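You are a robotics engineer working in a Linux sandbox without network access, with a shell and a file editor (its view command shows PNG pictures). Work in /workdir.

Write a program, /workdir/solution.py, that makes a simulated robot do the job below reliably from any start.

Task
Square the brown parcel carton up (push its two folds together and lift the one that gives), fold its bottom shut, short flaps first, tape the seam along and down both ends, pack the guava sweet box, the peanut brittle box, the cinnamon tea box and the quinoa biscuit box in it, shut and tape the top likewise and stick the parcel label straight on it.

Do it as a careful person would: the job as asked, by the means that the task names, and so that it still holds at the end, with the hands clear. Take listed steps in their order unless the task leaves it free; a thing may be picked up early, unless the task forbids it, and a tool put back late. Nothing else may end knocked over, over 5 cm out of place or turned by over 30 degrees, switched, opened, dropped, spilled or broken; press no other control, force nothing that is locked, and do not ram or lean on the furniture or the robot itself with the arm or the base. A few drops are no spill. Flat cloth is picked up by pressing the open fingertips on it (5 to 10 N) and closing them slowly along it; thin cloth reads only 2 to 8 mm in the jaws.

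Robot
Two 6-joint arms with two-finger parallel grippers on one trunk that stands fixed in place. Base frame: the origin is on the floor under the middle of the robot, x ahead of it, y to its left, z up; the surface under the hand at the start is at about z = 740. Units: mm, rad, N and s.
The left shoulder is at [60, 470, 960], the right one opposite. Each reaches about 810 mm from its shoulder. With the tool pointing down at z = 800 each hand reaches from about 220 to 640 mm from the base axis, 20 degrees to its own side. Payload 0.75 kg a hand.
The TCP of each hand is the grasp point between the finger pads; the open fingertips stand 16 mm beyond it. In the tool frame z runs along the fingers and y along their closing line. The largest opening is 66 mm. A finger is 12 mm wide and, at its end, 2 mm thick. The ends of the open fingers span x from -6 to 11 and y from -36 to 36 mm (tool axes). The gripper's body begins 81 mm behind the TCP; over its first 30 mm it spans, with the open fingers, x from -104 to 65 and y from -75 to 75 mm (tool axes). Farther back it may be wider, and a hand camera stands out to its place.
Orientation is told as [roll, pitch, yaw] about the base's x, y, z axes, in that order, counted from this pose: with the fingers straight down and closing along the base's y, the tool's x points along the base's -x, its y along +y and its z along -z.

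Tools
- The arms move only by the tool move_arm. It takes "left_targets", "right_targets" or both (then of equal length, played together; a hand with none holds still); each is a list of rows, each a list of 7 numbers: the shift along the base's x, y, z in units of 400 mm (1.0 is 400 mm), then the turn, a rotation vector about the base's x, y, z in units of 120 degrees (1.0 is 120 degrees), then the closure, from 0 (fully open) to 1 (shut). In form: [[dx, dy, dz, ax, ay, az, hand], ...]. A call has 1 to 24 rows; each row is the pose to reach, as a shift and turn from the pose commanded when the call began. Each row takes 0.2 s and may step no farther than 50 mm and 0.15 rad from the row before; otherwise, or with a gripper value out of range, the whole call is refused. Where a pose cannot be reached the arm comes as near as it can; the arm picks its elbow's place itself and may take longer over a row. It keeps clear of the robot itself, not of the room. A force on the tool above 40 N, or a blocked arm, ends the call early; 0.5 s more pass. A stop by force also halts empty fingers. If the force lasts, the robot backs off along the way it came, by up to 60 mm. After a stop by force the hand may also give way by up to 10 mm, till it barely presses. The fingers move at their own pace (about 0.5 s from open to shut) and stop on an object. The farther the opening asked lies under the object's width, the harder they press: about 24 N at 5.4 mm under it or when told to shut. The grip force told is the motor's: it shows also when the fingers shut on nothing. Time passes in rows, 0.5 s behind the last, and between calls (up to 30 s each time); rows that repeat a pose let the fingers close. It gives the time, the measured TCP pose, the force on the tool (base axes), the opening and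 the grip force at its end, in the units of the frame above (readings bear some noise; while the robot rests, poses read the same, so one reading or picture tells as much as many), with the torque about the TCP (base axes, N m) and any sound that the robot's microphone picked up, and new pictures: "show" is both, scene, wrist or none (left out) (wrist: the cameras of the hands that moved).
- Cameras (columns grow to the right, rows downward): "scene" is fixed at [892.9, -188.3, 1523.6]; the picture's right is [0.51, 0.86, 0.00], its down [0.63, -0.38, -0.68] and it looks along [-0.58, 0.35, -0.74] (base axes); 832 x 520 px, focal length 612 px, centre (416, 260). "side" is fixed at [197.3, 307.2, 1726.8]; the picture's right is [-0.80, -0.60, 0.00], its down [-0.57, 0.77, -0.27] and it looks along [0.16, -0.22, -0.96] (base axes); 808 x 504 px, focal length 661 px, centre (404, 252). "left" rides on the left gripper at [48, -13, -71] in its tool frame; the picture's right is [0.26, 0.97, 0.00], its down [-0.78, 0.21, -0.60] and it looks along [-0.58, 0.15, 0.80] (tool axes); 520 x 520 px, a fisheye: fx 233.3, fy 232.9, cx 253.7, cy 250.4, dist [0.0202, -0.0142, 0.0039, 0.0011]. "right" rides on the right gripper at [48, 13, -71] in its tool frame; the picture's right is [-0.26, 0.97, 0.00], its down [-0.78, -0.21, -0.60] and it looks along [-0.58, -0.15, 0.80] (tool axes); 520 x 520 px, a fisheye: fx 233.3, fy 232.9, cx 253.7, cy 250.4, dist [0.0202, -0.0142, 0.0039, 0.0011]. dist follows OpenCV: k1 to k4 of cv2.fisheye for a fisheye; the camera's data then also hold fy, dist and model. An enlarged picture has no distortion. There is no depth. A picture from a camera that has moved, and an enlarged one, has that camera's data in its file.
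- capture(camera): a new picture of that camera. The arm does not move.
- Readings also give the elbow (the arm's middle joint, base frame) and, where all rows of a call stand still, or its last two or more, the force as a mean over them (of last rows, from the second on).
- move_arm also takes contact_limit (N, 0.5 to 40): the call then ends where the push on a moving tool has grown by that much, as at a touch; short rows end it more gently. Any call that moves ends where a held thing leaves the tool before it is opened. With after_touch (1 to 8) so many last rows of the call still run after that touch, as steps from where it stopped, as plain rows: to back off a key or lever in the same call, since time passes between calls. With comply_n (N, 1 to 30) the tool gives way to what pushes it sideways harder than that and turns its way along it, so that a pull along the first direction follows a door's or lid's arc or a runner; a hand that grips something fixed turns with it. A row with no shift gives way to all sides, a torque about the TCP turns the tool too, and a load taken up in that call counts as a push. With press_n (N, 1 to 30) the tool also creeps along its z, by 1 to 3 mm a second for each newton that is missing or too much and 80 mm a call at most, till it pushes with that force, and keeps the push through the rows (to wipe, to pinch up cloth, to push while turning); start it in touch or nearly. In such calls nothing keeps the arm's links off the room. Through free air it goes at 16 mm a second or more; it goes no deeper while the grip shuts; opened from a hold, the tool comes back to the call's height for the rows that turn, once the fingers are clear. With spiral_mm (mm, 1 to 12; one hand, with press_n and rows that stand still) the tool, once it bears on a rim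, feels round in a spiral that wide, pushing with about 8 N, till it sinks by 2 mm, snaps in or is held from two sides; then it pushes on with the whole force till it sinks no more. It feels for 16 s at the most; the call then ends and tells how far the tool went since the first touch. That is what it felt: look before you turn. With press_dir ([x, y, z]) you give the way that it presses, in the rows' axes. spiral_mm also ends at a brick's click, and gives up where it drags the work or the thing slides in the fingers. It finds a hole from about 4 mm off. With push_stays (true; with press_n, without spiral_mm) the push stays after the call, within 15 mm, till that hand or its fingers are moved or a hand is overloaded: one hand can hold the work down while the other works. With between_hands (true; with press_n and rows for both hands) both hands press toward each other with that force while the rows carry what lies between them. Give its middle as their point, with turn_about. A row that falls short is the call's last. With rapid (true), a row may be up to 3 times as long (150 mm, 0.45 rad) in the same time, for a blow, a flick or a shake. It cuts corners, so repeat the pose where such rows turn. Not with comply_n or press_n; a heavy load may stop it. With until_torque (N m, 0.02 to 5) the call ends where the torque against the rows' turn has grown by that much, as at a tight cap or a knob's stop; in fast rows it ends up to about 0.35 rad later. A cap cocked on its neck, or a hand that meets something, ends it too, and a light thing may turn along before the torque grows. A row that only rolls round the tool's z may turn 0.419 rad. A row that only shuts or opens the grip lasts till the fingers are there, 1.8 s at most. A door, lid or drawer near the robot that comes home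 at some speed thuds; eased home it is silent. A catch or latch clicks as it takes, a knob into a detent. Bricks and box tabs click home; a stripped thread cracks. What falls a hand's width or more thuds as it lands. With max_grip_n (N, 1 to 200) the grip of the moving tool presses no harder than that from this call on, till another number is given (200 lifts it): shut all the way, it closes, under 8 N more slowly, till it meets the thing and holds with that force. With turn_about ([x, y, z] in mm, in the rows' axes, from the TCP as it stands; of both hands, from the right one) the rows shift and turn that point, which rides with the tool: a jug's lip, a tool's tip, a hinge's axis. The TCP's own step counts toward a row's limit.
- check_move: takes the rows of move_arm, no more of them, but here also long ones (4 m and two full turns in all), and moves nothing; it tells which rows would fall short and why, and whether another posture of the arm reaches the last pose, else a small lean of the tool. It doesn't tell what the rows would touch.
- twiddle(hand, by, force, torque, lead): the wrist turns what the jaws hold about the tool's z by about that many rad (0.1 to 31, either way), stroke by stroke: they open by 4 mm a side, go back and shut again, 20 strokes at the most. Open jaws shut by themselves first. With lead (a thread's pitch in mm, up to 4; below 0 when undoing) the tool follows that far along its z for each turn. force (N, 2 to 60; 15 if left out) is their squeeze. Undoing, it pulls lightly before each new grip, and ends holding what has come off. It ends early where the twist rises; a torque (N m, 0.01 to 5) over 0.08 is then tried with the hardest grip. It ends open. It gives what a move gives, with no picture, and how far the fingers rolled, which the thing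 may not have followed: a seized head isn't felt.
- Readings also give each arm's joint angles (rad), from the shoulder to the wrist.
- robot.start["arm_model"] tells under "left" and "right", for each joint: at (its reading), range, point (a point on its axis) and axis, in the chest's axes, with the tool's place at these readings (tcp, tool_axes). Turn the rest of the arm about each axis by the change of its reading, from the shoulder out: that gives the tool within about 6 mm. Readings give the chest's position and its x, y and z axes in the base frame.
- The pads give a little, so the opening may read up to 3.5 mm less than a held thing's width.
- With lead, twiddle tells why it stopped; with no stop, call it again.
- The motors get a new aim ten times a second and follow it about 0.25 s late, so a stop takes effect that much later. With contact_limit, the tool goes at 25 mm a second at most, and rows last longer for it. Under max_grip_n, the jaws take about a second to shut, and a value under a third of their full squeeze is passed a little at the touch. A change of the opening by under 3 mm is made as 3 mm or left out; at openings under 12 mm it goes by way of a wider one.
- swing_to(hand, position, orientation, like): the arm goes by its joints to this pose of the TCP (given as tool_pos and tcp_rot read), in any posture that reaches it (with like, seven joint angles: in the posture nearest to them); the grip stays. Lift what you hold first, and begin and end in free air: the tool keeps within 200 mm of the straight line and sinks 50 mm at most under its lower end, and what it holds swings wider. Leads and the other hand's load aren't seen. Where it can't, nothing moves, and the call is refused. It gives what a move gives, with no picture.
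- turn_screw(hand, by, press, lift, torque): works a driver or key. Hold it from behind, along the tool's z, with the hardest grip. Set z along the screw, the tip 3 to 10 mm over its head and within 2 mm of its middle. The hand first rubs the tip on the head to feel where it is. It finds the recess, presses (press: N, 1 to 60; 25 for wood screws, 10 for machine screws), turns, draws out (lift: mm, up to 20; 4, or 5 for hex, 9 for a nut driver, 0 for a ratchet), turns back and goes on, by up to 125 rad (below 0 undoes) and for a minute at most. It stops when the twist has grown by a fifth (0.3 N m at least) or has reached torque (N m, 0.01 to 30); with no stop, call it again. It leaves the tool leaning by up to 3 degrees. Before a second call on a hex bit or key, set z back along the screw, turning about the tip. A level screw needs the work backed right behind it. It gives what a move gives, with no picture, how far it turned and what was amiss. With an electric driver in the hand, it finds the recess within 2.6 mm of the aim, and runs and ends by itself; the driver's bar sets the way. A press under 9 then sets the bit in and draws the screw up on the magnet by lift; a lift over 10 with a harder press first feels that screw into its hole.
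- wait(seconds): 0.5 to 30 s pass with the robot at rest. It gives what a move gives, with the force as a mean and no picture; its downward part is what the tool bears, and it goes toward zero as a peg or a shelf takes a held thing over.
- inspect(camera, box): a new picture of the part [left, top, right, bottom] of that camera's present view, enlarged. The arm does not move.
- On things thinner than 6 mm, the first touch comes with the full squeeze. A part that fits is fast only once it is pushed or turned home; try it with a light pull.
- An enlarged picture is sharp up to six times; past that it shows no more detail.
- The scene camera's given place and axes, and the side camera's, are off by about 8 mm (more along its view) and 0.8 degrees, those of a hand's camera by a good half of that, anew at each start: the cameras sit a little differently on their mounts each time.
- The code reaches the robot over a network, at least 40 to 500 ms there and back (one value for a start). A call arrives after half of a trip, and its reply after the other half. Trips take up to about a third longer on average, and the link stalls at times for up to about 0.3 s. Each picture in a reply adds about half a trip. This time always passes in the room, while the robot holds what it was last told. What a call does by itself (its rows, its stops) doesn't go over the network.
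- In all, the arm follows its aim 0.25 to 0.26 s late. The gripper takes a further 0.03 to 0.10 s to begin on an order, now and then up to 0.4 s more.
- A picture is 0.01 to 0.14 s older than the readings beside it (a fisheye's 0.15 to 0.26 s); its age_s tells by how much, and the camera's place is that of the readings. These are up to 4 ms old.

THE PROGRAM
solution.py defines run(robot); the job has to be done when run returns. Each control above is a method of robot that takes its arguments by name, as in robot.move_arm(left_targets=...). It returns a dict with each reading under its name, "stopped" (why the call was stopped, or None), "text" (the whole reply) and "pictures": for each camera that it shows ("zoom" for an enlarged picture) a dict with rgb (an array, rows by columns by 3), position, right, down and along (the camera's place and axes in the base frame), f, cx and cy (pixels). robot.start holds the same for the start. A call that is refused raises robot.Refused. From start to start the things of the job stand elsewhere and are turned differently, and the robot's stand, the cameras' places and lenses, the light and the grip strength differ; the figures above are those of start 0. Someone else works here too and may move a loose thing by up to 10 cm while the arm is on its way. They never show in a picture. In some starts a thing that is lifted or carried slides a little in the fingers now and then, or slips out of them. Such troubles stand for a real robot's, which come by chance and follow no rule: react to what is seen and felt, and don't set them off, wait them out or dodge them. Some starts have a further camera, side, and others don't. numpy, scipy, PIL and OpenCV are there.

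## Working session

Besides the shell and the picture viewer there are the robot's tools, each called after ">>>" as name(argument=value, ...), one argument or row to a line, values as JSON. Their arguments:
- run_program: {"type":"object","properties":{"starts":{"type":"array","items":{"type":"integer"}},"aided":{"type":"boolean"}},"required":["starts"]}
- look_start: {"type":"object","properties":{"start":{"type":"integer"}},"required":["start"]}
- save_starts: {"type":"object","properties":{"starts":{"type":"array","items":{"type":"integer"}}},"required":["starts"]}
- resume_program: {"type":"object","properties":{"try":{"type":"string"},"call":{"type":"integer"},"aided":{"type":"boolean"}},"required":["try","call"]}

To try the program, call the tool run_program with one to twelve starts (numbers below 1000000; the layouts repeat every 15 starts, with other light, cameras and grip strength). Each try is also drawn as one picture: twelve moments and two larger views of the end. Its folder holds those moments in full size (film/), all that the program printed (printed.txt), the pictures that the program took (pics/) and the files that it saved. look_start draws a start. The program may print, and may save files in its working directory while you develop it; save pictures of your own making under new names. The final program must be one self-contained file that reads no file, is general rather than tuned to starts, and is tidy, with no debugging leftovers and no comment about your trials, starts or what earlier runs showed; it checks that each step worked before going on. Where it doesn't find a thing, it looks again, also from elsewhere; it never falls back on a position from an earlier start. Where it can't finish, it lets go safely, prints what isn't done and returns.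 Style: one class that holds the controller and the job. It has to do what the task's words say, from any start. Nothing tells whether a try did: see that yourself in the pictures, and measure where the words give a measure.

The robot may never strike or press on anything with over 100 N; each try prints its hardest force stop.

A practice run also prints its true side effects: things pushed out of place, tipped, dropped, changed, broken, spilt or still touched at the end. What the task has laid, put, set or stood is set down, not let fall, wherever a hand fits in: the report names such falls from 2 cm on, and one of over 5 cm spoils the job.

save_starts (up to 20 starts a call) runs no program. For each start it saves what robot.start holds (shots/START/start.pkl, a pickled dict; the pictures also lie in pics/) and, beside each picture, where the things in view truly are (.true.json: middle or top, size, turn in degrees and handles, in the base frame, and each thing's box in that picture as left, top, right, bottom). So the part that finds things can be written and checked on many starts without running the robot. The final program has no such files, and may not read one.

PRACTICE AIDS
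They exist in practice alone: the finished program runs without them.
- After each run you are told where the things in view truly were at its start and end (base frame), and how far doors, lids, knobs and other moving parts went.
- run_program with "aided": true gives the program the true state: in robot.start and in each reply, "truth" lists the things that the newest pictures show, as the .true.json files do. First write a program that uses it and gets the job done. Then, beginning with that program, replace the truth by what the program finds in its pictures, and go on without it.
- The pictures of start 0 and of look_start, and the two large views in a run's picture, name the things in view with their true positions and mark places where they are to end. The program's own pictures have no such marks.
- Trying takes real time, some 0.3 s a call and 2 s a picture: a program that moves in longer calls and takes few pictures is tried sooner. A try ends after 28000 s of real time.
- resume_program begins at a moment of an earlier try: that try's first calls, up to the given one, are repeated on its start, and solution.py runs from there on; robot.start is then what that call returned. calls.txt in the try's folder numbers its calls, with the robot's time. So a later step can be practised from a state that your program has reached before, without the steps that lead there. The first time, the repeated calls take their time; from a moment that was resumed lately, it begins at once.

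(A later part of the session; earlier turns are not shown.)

```bash
cd /workdir && cat src/40_tape.py src/60_run.py
```

```text
    # ------------------------------------------------------------------ tape

    def taped(self):
        """Looks at the seam from both ends and tells whether tape covers it and runs down both."""
        shapes = [standing_shape(self.rim, 90, 90, angle, angle) for angle in (90, LONG_REST)]
        if self.locate("carton", shapes) == 1:
            return False
        place, top, ends = self.places["carton"], [], []
        for h in HANDS:
            end = -side_of(h)
            self.watch(h, placed(place, vec(0, 70 * end, self.rim)), 270, place[2] - 90 * end, (45, 58))
            view = self.look(h)
            top.append(self.tape_shows(view, [(y, 2) for y in range(-100, 101, 10)]))
            ends.append(self.tape_shows(view, [(114 * end, -z) for z in (10, 18, 26, 34)]))
        return bool(np.any(top, axis=0).all() and np.all(ends))

    def tape_shows(self, view, spots):
        """For some spots of the seam, whether a band there is deeper in colour than the card, or glares."""
        points = np.array([[[x, y, self.rim + z] for x in range(-60, 61, 6)] for y, z in spots], float)
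        pixels = project(view, placed(self.places["carton"], points)).astype(np.float32)
        red, _, blue = cv2.remap(view["rgb"], pixels, None, cv2.INTER_LINEAR).astype(float).transpose(2, 0, 1)
        depth = np.log((red + 8) / (blue + 8))
        depth -= np.median(np.c_[depth[:, :4], depth[:, -4:]], axis=1)[:, None]
        self.bands = np.minimum(np.abs(depth[:, 8:10].mean(1)), np.abs(depth[:, 11:13].mean(1)))
        return self.bands > 0.1

    def gun_is_over(self):
        """Finds the gun, and sees by its hub and roll which way it points and whether it lies upside down."""
        self.locate("gun", hands=["left"])
        self.watch("left", self.things["gun"][0].centre, 400)
        view, place = self.look("left"), self.places["gun"]
        lies = [vec(end, end * side, 1) for side in (1, -1) for end in (1, -1)]
        hub, roll = (vec(*(self.share([view], [self.evidence(view, COLOURS[part])], placed(place, face * lie)) for lie in lies))
                     for part, face in (("hub", GUN_RED[-1:]), ("roll", GUN_BULGE)))
        over, reversed_ = divmod(np.argmax(hub + roll - np.roll(roll, 2) / 2), 2)
        self.note("gun", (*place[:2], wrap(place[2] + 180 * reversed_)), GUN_HANDLE - 8 * over * Z)
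        return over

    def fetch_gun(self, over):
        """Lifts the gun by its handle's end till it hangs, and lays it down at its own place, right side up."""
        place, home = self.places["gun"], self.gun_home[0] if self.gun_home else self.places["gun"]

        def lifting(form):
            lean, roll, back = form
            pinch, R = placed(place, vec(-38, 0, 29 - 5 * over)), slanted(lean, place[2], roll)
            top = pinch + 320 * Z + back * unit((self.shoulder("left") - pinch) * vec(1, 1, 0))
            return [Step(pinch + 70 * Z, R, 0.2), Step(pinch, R), Step(top, R), Step(top, slanted(0, place[2], roll))]

        def laying(last):
            return [Step(placed(home, vec(x, 0, z)), slanted(lean, home[2], (form[1] + 180 * over) % 360)) for x, z, lean in
                    ((20, 340, 0), (40, 330, 42), (40, 270, 42), (-10, 200, 42), (-38, 90, last + 10), (-38, 29, last))]

        form = self.roomiest("left", lifting, product((35, 20, 0, -15, -30, -45), (180, 0), (0, 80)), 10.0, skip=("gun",))[1]
        if form is None:
            raise Trouble("the left hand has no room at the tape gun")
        steps, landing = lifting(form), self.choose("left", laying, (32, 15, 0), 25.0, skip=("gun", "table"))
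        self.travel("left", steps)
        self.confirm("gun", ["left"])
        self.move(steps[1], pace=12, dwell=2, contact_limit=20)
        self.grasp("left", "gun", 16, 27, landing)
        self.places["gun"], self.load["left"] = home, np.array([[0, 0, z, 75] for z in (130, 220)])
        self.holding["left"] = self.holding["left"]._replace(down=Z)
        del self.things["gun"]
        self.move(steps[2:], pace=15, spin=0.08)
        self.put_back("left")

    def take_gun(self):
        """Takes the gun by its handle; it droops till the handle's end rests on the gripper."""
        def path(form):
            place = self.places["gun"]
            lift = 50 + 194 * np.sin(np.radians(GUN_HOLD[2] - min(form[1], 42)))
            return [Step(placed(place, GUN_GRASP + up * Z), slanted(form[1], place[2] + form[0], 0)) for up in (lift, 0)]

        forms = [*product((0, 4, -4, 8, -8), (42, 34, 50, 26)), *product((0, 8, -8), (14, 0, -14))]
        for _ in range(3):
            over = self.gun_is_over()
            form = not over and self.roomiest("left", path, forms, 10.0, skip=("gun",))[1]
            if form:
                break
            self.fetch_gun(over)
        else:
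            raise Trouble("the tape gun lies so that it cannot be taken")
        above, grasp = path(form)
        self.travel("left", [above._replace(grip=0.2), grasp])
        self.confirm("gun", ["left"])
        self.move(grasp, pace=12, dwell=2, contact_limit=20)
        self.gun_home = self.gun_home or (self.places["gun"], (above, grasp))
        self.grasp("left", "gun", 16, 27, self.gun_home[1])
        self.places["gun"] = self.gun_home[0]
        self.hold, self.holding["left"] = GUN_HOLD, self.holding["left"]._replace(down=unit((-0.15, 0, 1)))
        origin, axes = gun_in_hand(self.hold)
        self.load["left"] = np.c_[origin + GUN_BALLS[:, :3] @ axes.T, GUN_BALLS[:, 3]]
        del self.things["gun"]
        self.move(above._replace(push=GUN_WEIGHT * Z), pace=12)

    def gun_back(self):
        """Tells whether the gun lies where it was first taken from; brings it there if not."""
        if not self.gun_is_over() and np.linalg.norm(wrap(self.places["gun"] - self.gun_home[0], vec(9e3, 9e3, 360)) * vec(1, 1, 2)) < 35:
            return True
        self.take_gun()
        self.put_back("left")
        return False

    def see_gun(self):
        """Sees by its red hub and handle how the gun sits in the hand."""
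        view = {**self.look("left"), "arms": []}
        red, (p, R) = self.evidence(view, COLOURS["gun"]), view["tool"]

        def merit(hold):
            origin, axes = gun_in_hand(hold)
            return (self.agreement([view], [red], p + (origin + GUN_RED @ axes.T) @ R.T)
                    - 40 * np.sum(((hold - GUN_HOLD) / vec(12, 3, 4, 5)) ** 2))

        self.quality, self.hold = self.climb(merit, self.hold, vec(4, 2, 2, 2), 0.25)
        if self.quality < 6000:
            raise Trouble("the tape gun has shifted in the hand")

    def roll(self, y, z, slant, force=0.0, normal=Z):
        """The waypoint that has the gun's roller over the seam, its handle slanted to the left by some degrees."""
        origin, axes = gun_in_hand(self.hold)
        gun = turn(Y, np.interp(slant, (-24, -12), (-4, 0))) @ turn(X, -slant) @ np.stack([-Z, -Y, -X], 1)
        return self.touch(vec(0, y, z), gun @ axes.T, GUN_WEIGHT * Z - force * normal, spot=origin + axes @ GUN_ROLLER)

    def tape(self):
        """Runs one strip from the left end over the seam to the right end. Tells whether the tape is on."""
        if self.taped():
            return True
        self.take_gun()
        self.travel("left", [self.roll(215, 62 - self.rim, 40), self.roll(124, -48, 85), self.roll(0, 14, 10), self.roll(-134, -46, -24)])
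        self.see_gun()
        self.tape_right(self.tape_left())
        self.put_back("left")
        return False

    def lift_off(self):
        """The right hand, which has held the top down, lets go."""
        p = self.aimed("right")[0]
        self.move(right=[Step(p + 15 * Z, push=0 * Z), Step(p + vec(-15, -35, 55))], pace=12)
        self.forget("right")

    def tape_left(self):
        """The right hand holds both flaps down; the roller runs up the left end and on to the middle.
        Tells the height at which it runs."""
        def path(way):
            return [self.touch(vec(0, y, z), slanted(lean, way, 0), -force * Z, grip)
                    for y, z, lean, force, grip in ((-103, 97, 58, 0, 0.05), (-76, 56, 60, 0, 0.05), (-66, 37, 62, 2, 0.05),
                                                    (-62, 20, 64, 4, 0.2), (-58, 2, 66, 18, 0.3))]

        down = self.choose("right", path, (90, 82, 74, 65), 4.0, skip=("carton", "left"))
        self.travel("right", down)
        self.move(right=down[1], pace=15)
        self.move(right=down[2:], pace=6, dwell=2)
        if self.lag("right")[2] > 12:
            raise Trouble("the flaps do not go down")
        self.move([self.roll(180, -46, 65), self.roll(145, -46, 85)], pace=20, dwell=1)
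        self.see_gun()
        backing = 4 * heading(self.places["carton"][2] + 90) - 18 * Z
        self.move([self.roll(128, -46, 85), self.roll(123, -46, 85, 7, Y)], [Step(), Step(push=backing)], pace=4, dwell=2)
        self.move(self.roll(123, 7, 85, 7, Y), pace=4, dwell=1)
        self.move([self.roll(134, 10, 85), self.roll(128, 24, 60), self.roll(102, 24, 30)], Step(push=-12 * Z), pace=12, dwell=1)
        self.see_gun()
        self.move(self.roll(100, 14, 30, 7), pace=4, dwell=2)
        height = 13 + np.clip(self.lag("left")[2], -6, 6)
        self.move([self.roll(y, height, slant, 8) for y, slant in ((100, 30), (70, 18), (18, 18))], pace=8, spin=0.06, dwell=1)
        self.note("carton", self.places["carton"], standing_shape(self.rim, 90, 90, 90, 90))
        self.lift_off()
        return height

    def tape_right(self, height):
        """The right hand holds the near flap; the roller runs on along the seam, then up the right end."""
        def twist():
            return vec(*self.reading["left_wrist_torque"]) @ self.pose("left")[1][:, 2]

        def path(way):
            return [self.touch(vec(back - 58, back - 75, up), slanted(58, way, 35), -force * Z, 0.7)
                    for back, up, force in ((-15, 52, 0), (0, 16, 0), (0, 4, 12))]

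        down = self.choose("right", path, (48, 52, 56), 4.0, skip=("carton", "left"))
        self.travel("right", down)
        self.move(right=down[1:], pace=7, dwell=2)
        self.move([self.roll(-90, height, 18, 8), self.roll(-120, height, 18, 8)], pace=6, dwell=2)
        self.move([self.roll(-124, 26, 10), self.roll(-135, 22, -12)], pace=8, dwell=1)
        self.see_gun()
        self.move([self.roll(-140, -13, -24), self.roll(-134, -46, -24)], pace=12, dwell=1)
        free, y = twist(), -110.0
        self.move(self.roll(y, -46, -24, 8, -Y), pace=3, dwell=1)
        for z in (-46, -46, -34, -22, -10, 0, 7):
            y += np.clip(3.5 * (5 - (free - twist()) / 0.1), -4, 6)
            self.move(self.roll(y, z, -24, 8, -Y), pace=3, dwell=1)
        self.move([self.roll(-132, 9, -24), self.roll(-122, 32, -10)], pace=6)
        self.move([self.roll(-40, 50, 5), self.roll(120, 60, 20), self.roll(215, 50, 30),
                   self.roll(215, 62 - self.rim, 40)], pace=20)
        self.lift_off()

    # ------------------------------------------------------------------ the job

    def grasp(self, hand, name, least, most, origin=None, **options):
        self.move(**{hand: Step(grip=SHUT)}, dwell=6, **options)
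        if not least <= self.width(hand) <= most:
            raise Trouble(f"the {hand} hand has missed the {name}")
        self.holding[hand] = Held(name, self.width(hand), least, -self.aimed(hand)[1][2], origin)
        if origin:
            self.forget(hand)

    def release(self, hand, grip):
        self.holding.pop(hand, None)
        self.load[hand] = np.zeros((0, 4))
        self.move(**{hand: Step(grip=grip)}, dwell=3, max_grip_n=200)
        self.forget(hand)

    def lose(self, hand):
        """Notes that a thing has fallen from a hand; it is to be looked for under that hand, which rises clear."""
        held, self.load[hand], p = self.holding.pop(hand), np.zeros((0, 4)), self.pose(hand)[0]
        if held.origin:
            self.note(held.name, (*p[:2], self.places[held.name][2]), self.shapes[held.name])
            with suppress(Trouble):
                self.move(**{hand: Step(vec(*p[:2], max(p[2], TABLE + 210)), push=0 * Z)}, pace=20)
        self.forget(hand)

    def put_back(self, hand):
        """Sets what a hand holds down where it was taken."""
        name, width, _, _, origin = self.holding[hand]
        *way, grasp = (step._replace(grip=None) for step in origin)
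        self.travel(hand, [*way, grasp])
        self.move(**{hand: way}, pace=15, spin=0.08)
        with suppress(Trouble):
            self.move(**{hand: grasp._replace(p=grasp.p + Z, push=0 * Z)}, pace=6, dwell=2, contact_limit=25)
        self.release(hand, max(OPEN, 1 - (width + 24) / 66))
        self.move(**{hand: way[-1]}, pace=15)
        self.note(name, self.places[name], self.shapes[name])

    def make_way(self, hand):
        self.travel(hand, [Step(vec(300, -400 * side_of(hand), 1100), DOWN, None if hand in self.holding else OPEN)])

    def withdraw(self):
        """After a mishap: the hands go back the way they came, and put back what they still hold."""
        if self.has("left", "gun"):
            self.put_back("left")
        trail, self.trail = self.trail, []
        self.holding = {h: held for h, held in self.holding.items() if held.origin or held.name == "label"}
        for rows in reversed(trail):
            for h, path in rows.items():
                grips = np.minimum.accumulate([self.grip[h]] + [self.grip[h] if h in self.holding else grip
                                                                for _, grip, _ in path[::-1]])
                rows[h] = [(q, grip, push) for (q, _, push), grip in zip(path[::-1], grips[1:])]
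            try:
                self.play_all({h: path + path[-1:] * 2 for h, path in rows.items()}, {})
            finally:
                self.trail = []
        for h, held in list(self.holding.items()):
            if held.origin:
                self.put_back(h)

    def until(self, step, tries):
        """Repeats a step till it tells that its work is done."""
        reason, mishaps = "it does not come out right", 0
        while tries > 0 and mishaps < 7:
            try:
                if self.upset:
                    self.withdraw()
                self.upset = False
                if step():
                    return
                tries -= 1
            except Trouble as trouble:
                reason, mishaps, self.upset = str(trouble), mishaps + 1, True
                self.mishap()
        raise Trouble(reason)

    def mishap(self):
        pass

    def steps(self):
        """What has to be done, the step that does it and how often that may be taken."""
        def shut(end):
            return [(f"fold the {end}'s short flaps", self.fold_short, 6),
                    *((f"crease the {end}'s {h} flap", lambda h=h: self.crease_short(h), 3) for h in HANDS),
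                    (f"fold the {end}'s long flaps", self.fold_long, 6), (f"tape the {end}", self.tape, 5),
                    ("put the tape gun back", self.gun_back, 3)]

        return [("find the things", self.survey, 2), ("square the carton", self.square, 10),
                ("stand it bottom up", lambda: self.stand_up(tube_shape(84), INVERTED, STATION), 5), *shut("bottom"),
                ("lay it on its side", self.tip_over, 4),
                ("stand it upright", lambda: self.stand_up(tube_shape(90, 179.0), UPRIGHT, PACKING), 5),
                *((f"pack the {name}", lambda name=name: self.pack(name), 8) for name in GOODS), *shut("top"),
                ("take the label", self.take_label, 3), ("lay it on the top", self.lay_label, 1),
                ("stick it on straight", self.press_label, 2)]

    def work(self):
        steps = self.steps()
        for done, (what, step, tries) in enumerate(steps):
            try:
                self.until(step, tries)
            except Trouble as trouble:
                print(f"Could not {what}, since {trouble}.")
                if step != self.gun_back:
                    print("Not done:", "; ".join(what for what, *_ in steps[done:]))
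                    break
        self.finish()

    def let_go(self, hand):
        """Lowers what a hand still holds till it rests on something, and opens the hand."""
        if hand in self.holding:
            p = self.aimed(hand)[0]
            with suppress(Trouble):
                self.move(**{hand: Step(vec(*p[:2], TABLE + 30))}, pace=6, contact_limit=8)
            self.release(hand, OPEN)

    def finish(self):
        """Puts down what is still held and takes the hands clear."""
        with suppress(Trouble):
            self.withdraw()
        for ending, h in product((self.let_go, self.make_way), HANDS):
            with suppress(Trouble):
                ending(h)


def run(robot):
    ParcelPacker(robot).work()
```

```bash
cd /workdir && cat src/30_carton.py
```

```text
    # ------------------------------------------------------------------ squaring and turning the carton

    def touch(self, point, R, push=None, grip=None, spot=TIP, place=None):
        """A waypoint that is told in the carton's frame, with heights from its rim."""
        place = self.places["carton"] if place is None else place
        M = turn(Z, place[2])
        return reaching(placed(place, point + self.rim * Z), M @ R, spot, grip=grip,
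                        push=None if push is None else M @ push)

    def square(self):
        """Brings the flat carton to where both hands get at its folds, and opens it. Tells whether it is square."""
        angles = (*range(2, 30, 3), *range(32, 99, 6)) if self.squeezed else (2,)
        angle = angles[self.locate("carton", [tube_shape(a) for a in angles])]
        if angle > 78:
            return True
        place, shape = self.places["carton"], self.shapes["carton"]

        def room(hand, spot, beat=-3.0):
            gap, forms = 10 + 3 * side_of(hand), product((0, -30, 30), (90, -90))
            poses = [(angle, 0, gap, 55), (angle, 0, gap, -8 * (hand == "right")),
                     *((more, 0) for more in (30, 55, 90, 140) if more > angle)]
            return self.roomiest(hand, lambda form: [self.at_fold(hand, form, spot, *pose) for pose in poses], forms,
                                 12.0, beat, skip=("carton", "table", *HANDS), grip=SHUT, fingers=True)

        def inboard(spot):
            """How far the folds stay from the table's edge, and the carton from the robot."""
            return min(spot[0] - 190 * abs(np.sin(np.radians(spot[2]))) - self.table_edge + 12, (spot[0] - 365) / 3)

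        rooms, forms = zip(*(room(h, place) for h in HANDS))
        best = min(*rooms, inboard(place)) + 3, None
        if angle < 16 and best[0] < 10:
            spots = np.array(list(product(range(385, 461, 15), range(170, 320, 10), (-33, -25, -15, -5, 5, 15))), float)
            for spot in spots[np.argsort(np.linalg.norm((spots - place) * vec(1, 1, 4), axis=1))]:
                sweep = (place + (spot - place) * f for f in (0.5, 0.75, 1))
                score = min(12, inboard(spot), *(self.free_space("carton", there, shape) + 5 for there in sweep))
                for h in HANDS:
                    score = min(score, room(h, spot, best[0])[0]) if score > best[0] else score
                best = max(best, (score, spot), key=first)
        if best[1] is not None:
            self.slide(best[1])
        elif None in forms:
            raise Trouble("the hands have no room at the carton's folds")
        else:
            self.push_folds(angle, forms)
        return False

    def slide(self, goal):
        """Slides the flat carton between two fingertips to a place, or part of the way if they have no room for more."""
        place = self.places["carton"]

        def path(hand, share, x, form):
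            inward, steps = side_of(hand) * Y, []
            for f, gap, up, force in ((0, 10, 70, 0), (0, 9, 8, 0), (0, 7, 0, 0), (0, -3, 0, 0), (0, 0, 0, 6), (0.33, 0, 0, 6),
                                      (0.67, 0, 0, 6), (1, 0, 0, 6), (1, 0, 0, 0), (1, 8, 2, 0), (1, 10, 70, 0)):
                now = place + (goal - place) * f * share
                steps.append(self.touch(vec(x, 0, up + 4 + 1.5 * side_of(hand)) - (186 + gap) * inward,
                                        turn(Z, -now[2]) @ slanted(*form), force * inward, SHUT, place=now))
            return steps

        best = -3.0, None, None
        for share, x in product((1, 0.5), (-15, -55, -95)):
            found = [self.roomiest(h, lambda form: path(h, share, x, form),
                                   product((28, 15, 42, 56), side_of(h) * vec(90, 60, 30, 0), (180, 135, 225, 90, 270, 0)),
                                   skip=("carton", *HANDS), grip=SHUT) for h in HANDS]
            room = min(map(first, found))
            if room > best[0]:
                best = room, share, [path(h, share, x, form) for h, (_, form) in zip(HANDS, found)]
            if room >= 8:
                break
        _, share, paths = best
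        if paths is None:
            raise Trouble("the hands have no room to slide the carton")
        for h, steps in zip(HANDS, paths):
            self.travel(h, steps)
        self.confirm("carton", HANDS)
        self.move(*(steps[1] for steps in paths), pace=15)
        self.move(*(steps[2:-1] for steps in paths), pace=7)
        self.move(*(steps[-1] for steps in paths))
        self.note("carton", place + (goal - place) * share, self.shapes["carton"])

    def at_fold(self, hand, form, place, angle, force, gap=0.0, rise=0.0):
        """The waypoint at which a hand's fingertips press on its fold, with the walls at an angle (degrees).
        They meet it at the very crease, or the flat carton would lock; as it opens, it hangs from the right one.
        Past the square the left fold is lifted. Form is the hand's skew and roll."""
        wall, skew = min(angle, 90), form[0] * np.interp(angle, (30, 80), (1, 0))
        c, s = np.cos(np.radians(wall)), np.sin(np.radians(wall))
        gap += abs(skew) / 20
        lift = np.interp(angle, (20, 45, 95, 120), (0, 6, 6, 1))
        left, right = vec(0, 112 + 75 * c + gap, 0.5), vec(0, -112 - 75 * c - gap + lift / 3, self.crease + 150 * s + lift)
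        left = vec(0, -108, 4) + turn(X, angle - wall) @ (left - vec(0, -108, 4))
        way, shift = unit(right - left), vec(0, DRIFT * (c - 1), rise)
        if hand == "left":
            R = slanted(np.interp(angle, (40, 85), (32, 45)), skew - 90, -form[1])
            return self.touch(left + shift, R, force * (way if angle > 90 else -Y), SHUT, place=place)
        return self.touch(right + shift, slanted(28 + 0.42 * wall, skew + 90, form[1]), -force * way, SHUT, place=place)

    def push_folds(self, start, forms):
        """Pushes the two folds together, lifts the right one, and bends on so far that the walls spring back square."""
        place = self.places["carton"] - 6 * heading(self.places["carton"][2] + 90)

        def way(hand, *poses):
            return [self.at_fold(hand, forms[hand == "right"], place, max(angle, start), *more) for angle, *more in poses]

        def both(*poses, **options):
            self.move(*(way(h, *poses) for h in HANDS), **options)

        def squeeze(*poses, **options):
            both(*poses, **options)
            apart = (self.lag("left") - self.lag("right")) @ unit(self.pose("left")[0] - self.pose("right")[0])
            if abs(apart - 1) > 12:
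                self.crease += np.sign(apart)
                raise Trouble("the folds do not give" if apart > 0 else "a fold has slipped off the fingers")

        for h, gap in zip(HANDS, (13, 7)):
            self.travel(h, way(h, (2, 0, gap, 55), (2, 0), (30, 0), (55, 0), (90, 0), (140, 0)))
        self.confirm("carton", HANDS)
        self.squeezed = True
        if start == 2:
            self.feel_table("right", *way("right", (2, 0, 7, 20), (2, 0, 7, -8.3)))
        self.settle("right", *way("right", (2, 0, 0, 20), (2, 0)))
        self.move(way("left", (2, 0, 13, 8)), pace=15)
        self.move(way("left", (2, 0, 12), (2, 0, -3)), pace=3, dwell=2)
        if start < 30:
            squeeze((2, 4), (2, 8), dwell=4)
            squeeze((5, 8), (6, 12), (6, 14), (11, 14), pace=2, dwell=1)
        squeeze((20, 12), (30, 9), (45, 7), pace=7, dwell=1)
        both((55, 7), (65, 6), (75, 6), (90, 5), pace=7, dwell=1)
        both((100, 6), (110, 6), pace=7, dwell=1)
        both((120, 6), (130, 6), (140, 6), pace=7, dwell=2)
        both((130, 5), (120, 4), (110, 3), (100, 3), (90, 2), pace=7, dwell=1)
        both((90, 0, 25), (90, 0, 35, 50), pace=10)
        self.note("carton", place - DRIFT * heading(place[2] + 90), tube_shape(84))

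    def raising(self, place, rim, goal):
        """The waypoints with which the left hand stands the lying carton up."""
        pinch, middle = vec(-71.5, -6 * (rim == INVERTED), 155), placed(place, 79 * Z)

        def path(form):
            R = tool_axes(heading(form[0]), y=form[1] * Z)
            steps = [self.touch(pinch - back * R[:, 2] + up * Z, turn(heading(form[0] + 90), 9) @ R, grip=OPEN, place=place)
                     for back, up in ((66 / R[0, 2], 17), (25, 16), (0, 0))]
            level = self.touch(pinch, R, place=place)
            for f, up in ((0, 25), (0.2, 22), (0.4, 22), (0.6, 22), (0.8, 22), (1, 18), (1, -1)):
                now, tilt = place + (goal - place) * f, np.radians(90 * f)
                M = turn(Z, now[2]) @ turn(Y, 90 * f) @ turn(Z, -place[2])
                centre = placed(now, (up + (rim - 50.5) * np.sin(tilt) + 79 * np.cos(tilt)) * Z)
                steps.append(Step(centre + M @ (level.p - middle), M @ level.R))
            return steps + [Step(steps[-1].p - 95 * steps[-1].R[:, 2], steps[-1].R)]

        return self.choose("left", path, product((25, 15, 0, -15), (1, -1)), 10.0, skip=("carton", "right"))

    def stand_up(self, lying, rim, goal):
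        """Takes the lying carton by its upper near flap and stands it on its far end. Tells whether it stands."""
        standing = standing_shape(rim, 0, 0, 0, 0)
        if self.locate("carton", [lying, standing]) == 1:
            self.rim = rim
            return True
        self.rim = 0.0
        steps = self.raising(self.places["carton"], rim, goal)
        self.make_way("right")
        self.travel("left", steps)
        self.confirm("carton", ["left"])
        self.move(steps[1:3], pace=15, dwell=2)
        self.grasp("left", "carton", 1.0, 9.0)
        self.move(steps[3], pace=6)
        self.move(steps[4:-2], pace=20, dwell=2)
        self.move(steps[-2], pace=5, dwell=2)
        self.release("left", 0.6)
        self.move(steps[-1])
        self.note("carton", goal, standing)
        return False

    def tip_over(self):
        """Lays the inverted carton on its side, open end near, between both hands. Tells whether it lies."""
        lying = tube_shape(90, 179.0)
        if self.locate("carton", [standing_shape(INVERTED, 90, 90, 90, 90), lying]) == 1:
            return True

        def path(hand, form):
            inward, steps = side_of(hand) * Y, []
            for tilt, up, gap, force in ((0, 30, 30, 0), (0, 0, 8, 0), (0, 0, 0, 9), (0, 15, 0, 9), (15, 15, 0, 9),
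                                         (30, 15, 0, 9), (45, 15, 0, 9), (60, 15, 0, 9), (75, 15, 0, 9), (90, 15, 0, 9),
                                         (90, -2, 0, 9), (90, 0, 3, 0), (90, 20, 30, 0)):
                height = up + 126.5 * np.cos(np.radians(tilt)) + 79 * np.sin(np.radians(tilt)) - INVERTED
                side = turn(Y, tilt + form[1]) @ -Z
                R = tool_axes(inward - side * np.tan(np.radians(form[0])), x=side)
                point = height * Z + turn(Y, tilt) @ vec(-44, 0, 15) - (114 + gap + form[0] / 10) * inward
                steps.append(self.touch(point, R, force * inward, 0.3, FINGERTIP * Z))
            return steps

        paths = []
        for h in HANDS:
            forms = product((0, 12), range(-45, 315, 30))
            paths.append(self.choose(h, lambda form: path(h, form), forms, skip=("carton", *HANDS), grip=0.3))
            self.travel(h, paths[-1])
        for part, pace in ((slice(1, 2), 15), (slice(2, 3), 3), (slice(3, 4), 6), (slice(4, 10), 12), (slice(10, 11), 5),
                           (slice(11, 12), 3), (slice(12, 13), 15)):
            self.move(*(steps[part] for steps in paths), pace=pace, spin=0.08, dwell=1)
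        self.note("carton", self.places["carton"], lying)
        return False

    def shift_carton(self, goal, flap):
        """Slides the standing carton to a place by a flap that stands up."""
        place, shape, out = self.places["carton"], self.shapes["carton"], vec(*FLAPS[flap], 0)
        pinch = out * vec(77, 112, 0) + 26 * Z
        way = turn(Z, -place[2]) @ vec(*(goal - place)[:2], 0)
        drag = (0.7 + 0.5 * len(self.packed)) * unit(way)

        def path(form):
            R, M = tool_axes(leaning(np.cross(Z, out), form[0]), y=form[1] * out), turn(Z, goal[2] - place[2])
            return [self.touch(pinch - 85 * R[:, 2], R, grip=0.4), self.touch(pinch, R),
                    self.touch(way + M @ pinch, M @ R, drag), self.touch(way + M @ (pinch - 85 * R[:, 2]), M @ R)]

        steps = self.choose("left", path, product((0, -20, 20), (1, -1)), skip=("carton", "right"))
        self.travel("left", steps)
        self.move(steps[1], pace=12, dwell=1)
        self.grasp("left", "carton", 1.0, 6.0)
        self.move([Step(push=steps[2].push), steps[2], Step(push=0 * Z)], pace=8, spin=0.05, dwell=1)
        self.release("left", 0.4)
        self.move(steps[3])
        self.note("carton", goal, shape)

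    # ------------------------------------------------------------------ flaps

    def on(self, flap, angle, radius, R, off=1.0, along=0.0, force=0.0, down=0.0, grip=SHUT):
        """The waypoint at which the fingertips push on a flap."""
        point, normal = on_flap(flap, angle, radius, along)
        return self.touch(point + off * normal, R, -force * normal - down * Z, grip)

    def centred(self, goal, flap):
        """Tells whether the standing carton is at a place; slides it there if not."""
        off = self.places["carton"] - goal
        if np.linalg.norm(off[:2]) < 12 and abs(off[2]) < 5:
            return True
        self.shift_carton(goal, flap)
        return False

    def fold_short(self):
        """Folds both short flaps in, each against the other's push; spread fingertips keep the carton from skewing.
        Tells whether they are folded."""
        states = ((0, 0), (45, 45), (45, 0), (0, 45))
        state = states[self.locate("carton", [standing_shape(self.rim, *angles, 0, 0) for angles in states])]
        if all(state):
            return True
        if not self.centred(STATION, "near" if state[0] else "left"):
            return False
        arc = [(angle, radius - angle / 30, 1, 2 + angle / 45) for angle, radius, _ in FLAP_ARC]
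        arc = [(0, 62, 25, 0), (0, 62, 5, 0), *arc, (50, 50, 2, 0), (30, 80, 30, 0), (0, 110, 25, 0)]
        paths = [[self.on(h, angle, radius, slanted(max(80 - angle, 60), 90 * side_of(h), 0), off, force=force, grip=0.15)
                  for angle, radius, off, force in arc] for h in HANDS]
        for h, steps in zip(HANDS, paths):
            self.travel(h, steps)
        self.move(*(steps[1:3] for steps in paths), pace=5, dwell=1)
        self.move(*(steps[3:-3] for steps in paths), pace=5, spin=0.06, dwell=2)
        self.move(*(steps[-3:] for steps in paths), pace=15)
        self.note("carton", self.places["carton"], standing_shape(self.rim, 45, 45, 0, 0))
        return False

    def crease_short(self, flap):
        """Bends a short flap on into the carton, so that it stays low: one finger pushes it, the other backs the wall."""
        self.locate("carton")
        self.make_way("right")
        steps = [self.touch(vec(35, (width / 2 - outer) * side_of(flap), up), slanted(18, 0, 180), -force * Z, 1 - width / 66)
                 for outer, width, up, force in ((125, 55, 105, 0), (125, 55, 52, 0), (123, 55, -11, 3), (118, 55, -18, 4),
                                                 (116, 47, -25, 5), (115, 39, -30, 5), (114, 31, -34, 5))]
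        self.travel("left", steps)
        self.move(steps[1], pace=20)
        self.move(steps[2], pace=7, dwell=1)
        if self.lag("left")[2] > 6:
            raise Trouble("a finger has come down on the rim")
        self.move(steps[3:], pace=6, dwell=3)
        bent = self.lag("left")[2] < 10 and self.width("left") < 38
        self.move([steps[3], steps[2], steps[0]], pace=12)
        angles = (SHORT_REST, 45 if flap == "left" else SHORT_REST)
        self.note("carton", self.places["carton"], standing_shape(self.rim, *angles, 0, 0))
        return bent

    def push_flap(self, hand, arc, share, down):
        """One hand follows a flap's arc, while the other presses down and bears a share of the push."""
        for step in arc:
            self.move(**{hand: step, HANDS[hand == "left"]: Step(push=-share * step.push * vec(1, 1, 0) - down * Z)}, pace=6)
            if np.linalg.norm(self.lag(hand)) > 22:
                raise Trouble("a long flap is jammed")

    def bending(self, angle, force=0.0, down=0.0, back=0.0, grip=None):
        """The waypoint at which the right hand has the near flap by its corner."""
        (point, normal), R = on_flap("near", angle, 56, -80), turn(Y, angle) @ slanted(78, 90, 0)
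        return self.touch(point - 2 * normal - back * R[:, 2], R, force * X - down * Z, grip)

    def fold_long(self):
        """Folds the long flaps over the short ones, which the open left fingers hold down at first.
        The near one is led by its corner and pressed toward the table meanwhile, or the carton would tip."""
        states = ((0, 0), (0, 36), (LONG_REST, 36), (LONG_REST, LONG_REST))
        shapes = [standing_shape(self.rim, SHORT_REST, SHORT_REST, *angles) for angles in states]
        far_angle, near_angle = states[self.locate("carton", shapes)]
        if near_angle == LONG_REST:
            return True
        if not far_angle and not self.centred(STATION, "far" if near_angle else "near"):
            return False
        upright, near, far = slanted(4, 0, 180), slanted(63, 60, 0), slanted(38, -114, 225)
        wedge = [self.touch(vec(47, 0, -16) - back * upright[:, 2], upright, -force * Z, grip)
                 for back, force, grip in ((125, 0, OPEN), (40, 0, OPEN), (0, 4, OPEN), (0, 0, 0.3), (125, 0, 0.3))]
        bend = [self.bending(*how) for how in BEND_ARC if how[0] >= near_angle]
        near_arc = [self.on("near", angle, radius, near, 3, -62, force) for angle, radius, force in FLAP_ARC[4:]]
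        far_arc = [self.on("far", angle, radius, far, 1, -35, force, 1) for angle, radius, force in FLAP_ARC if angle >= far_angle]
        if not near_angle:
            self.travel("left", wedge)
        self.travel("right", [self.bending(near_angle, back=70, grip=0.45), *bend])
        if not near_angle:
            self.move(wedge[1])
            self.move(wedge[2], pace=5, dwell=2)
        self.move(right=self.bending(near_angle), pace=12, dwell=1)
        self.grasp("right", "flap", 1.0, 9.0)
        self.push_flap("right", bend, 0.0, 4 * (not near_angle))
        self.note("carton", self.places["carton"], shapes[1 + bool(far_angle)])
        if not near_angle:
            self.move(wedge[3], dwell=2)
            self.move(wedge[4], pace=15)
        self.travel("left", [self.on("far", far_angle, 104, far, 14, -35), *far_arc])
        self.move([self.on("far", far_angle, radius, far, off, -35) for radius, off in ((70, 18), (62, 7))], pace=12)
        self.push_flap("left", far_arc, 1.0, 8)
        self.move(Step(push=-10 * Z), self.bending(38), pace=6, dwell=1)
        self.release("right", 0.6)
        self.move(right=self.bending(38, back=70), pace=15)
        self.travel("right", [self.on("near", 36, 58, near, 48, -62), *near_arc])
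        self.move(right=self.on("near", 36, 58, near, 12, -62), pace=12)
        self.push_flap("right", near_arc, 0.5, 10)
        self.move(Step(push=-6 * Z), Step(push=-6 * Z), dwell=2)
        self.move(*([self.on(flap, 50, 52, R, 2, along), self.on(flap, 45, 70, R, 45, along)]
                    for flap, R, along in (("far", far, -35), ("near", near, -62))), pace=10)
        self.note("carton", self.places["carton"], shapes[-1])
        return False
```

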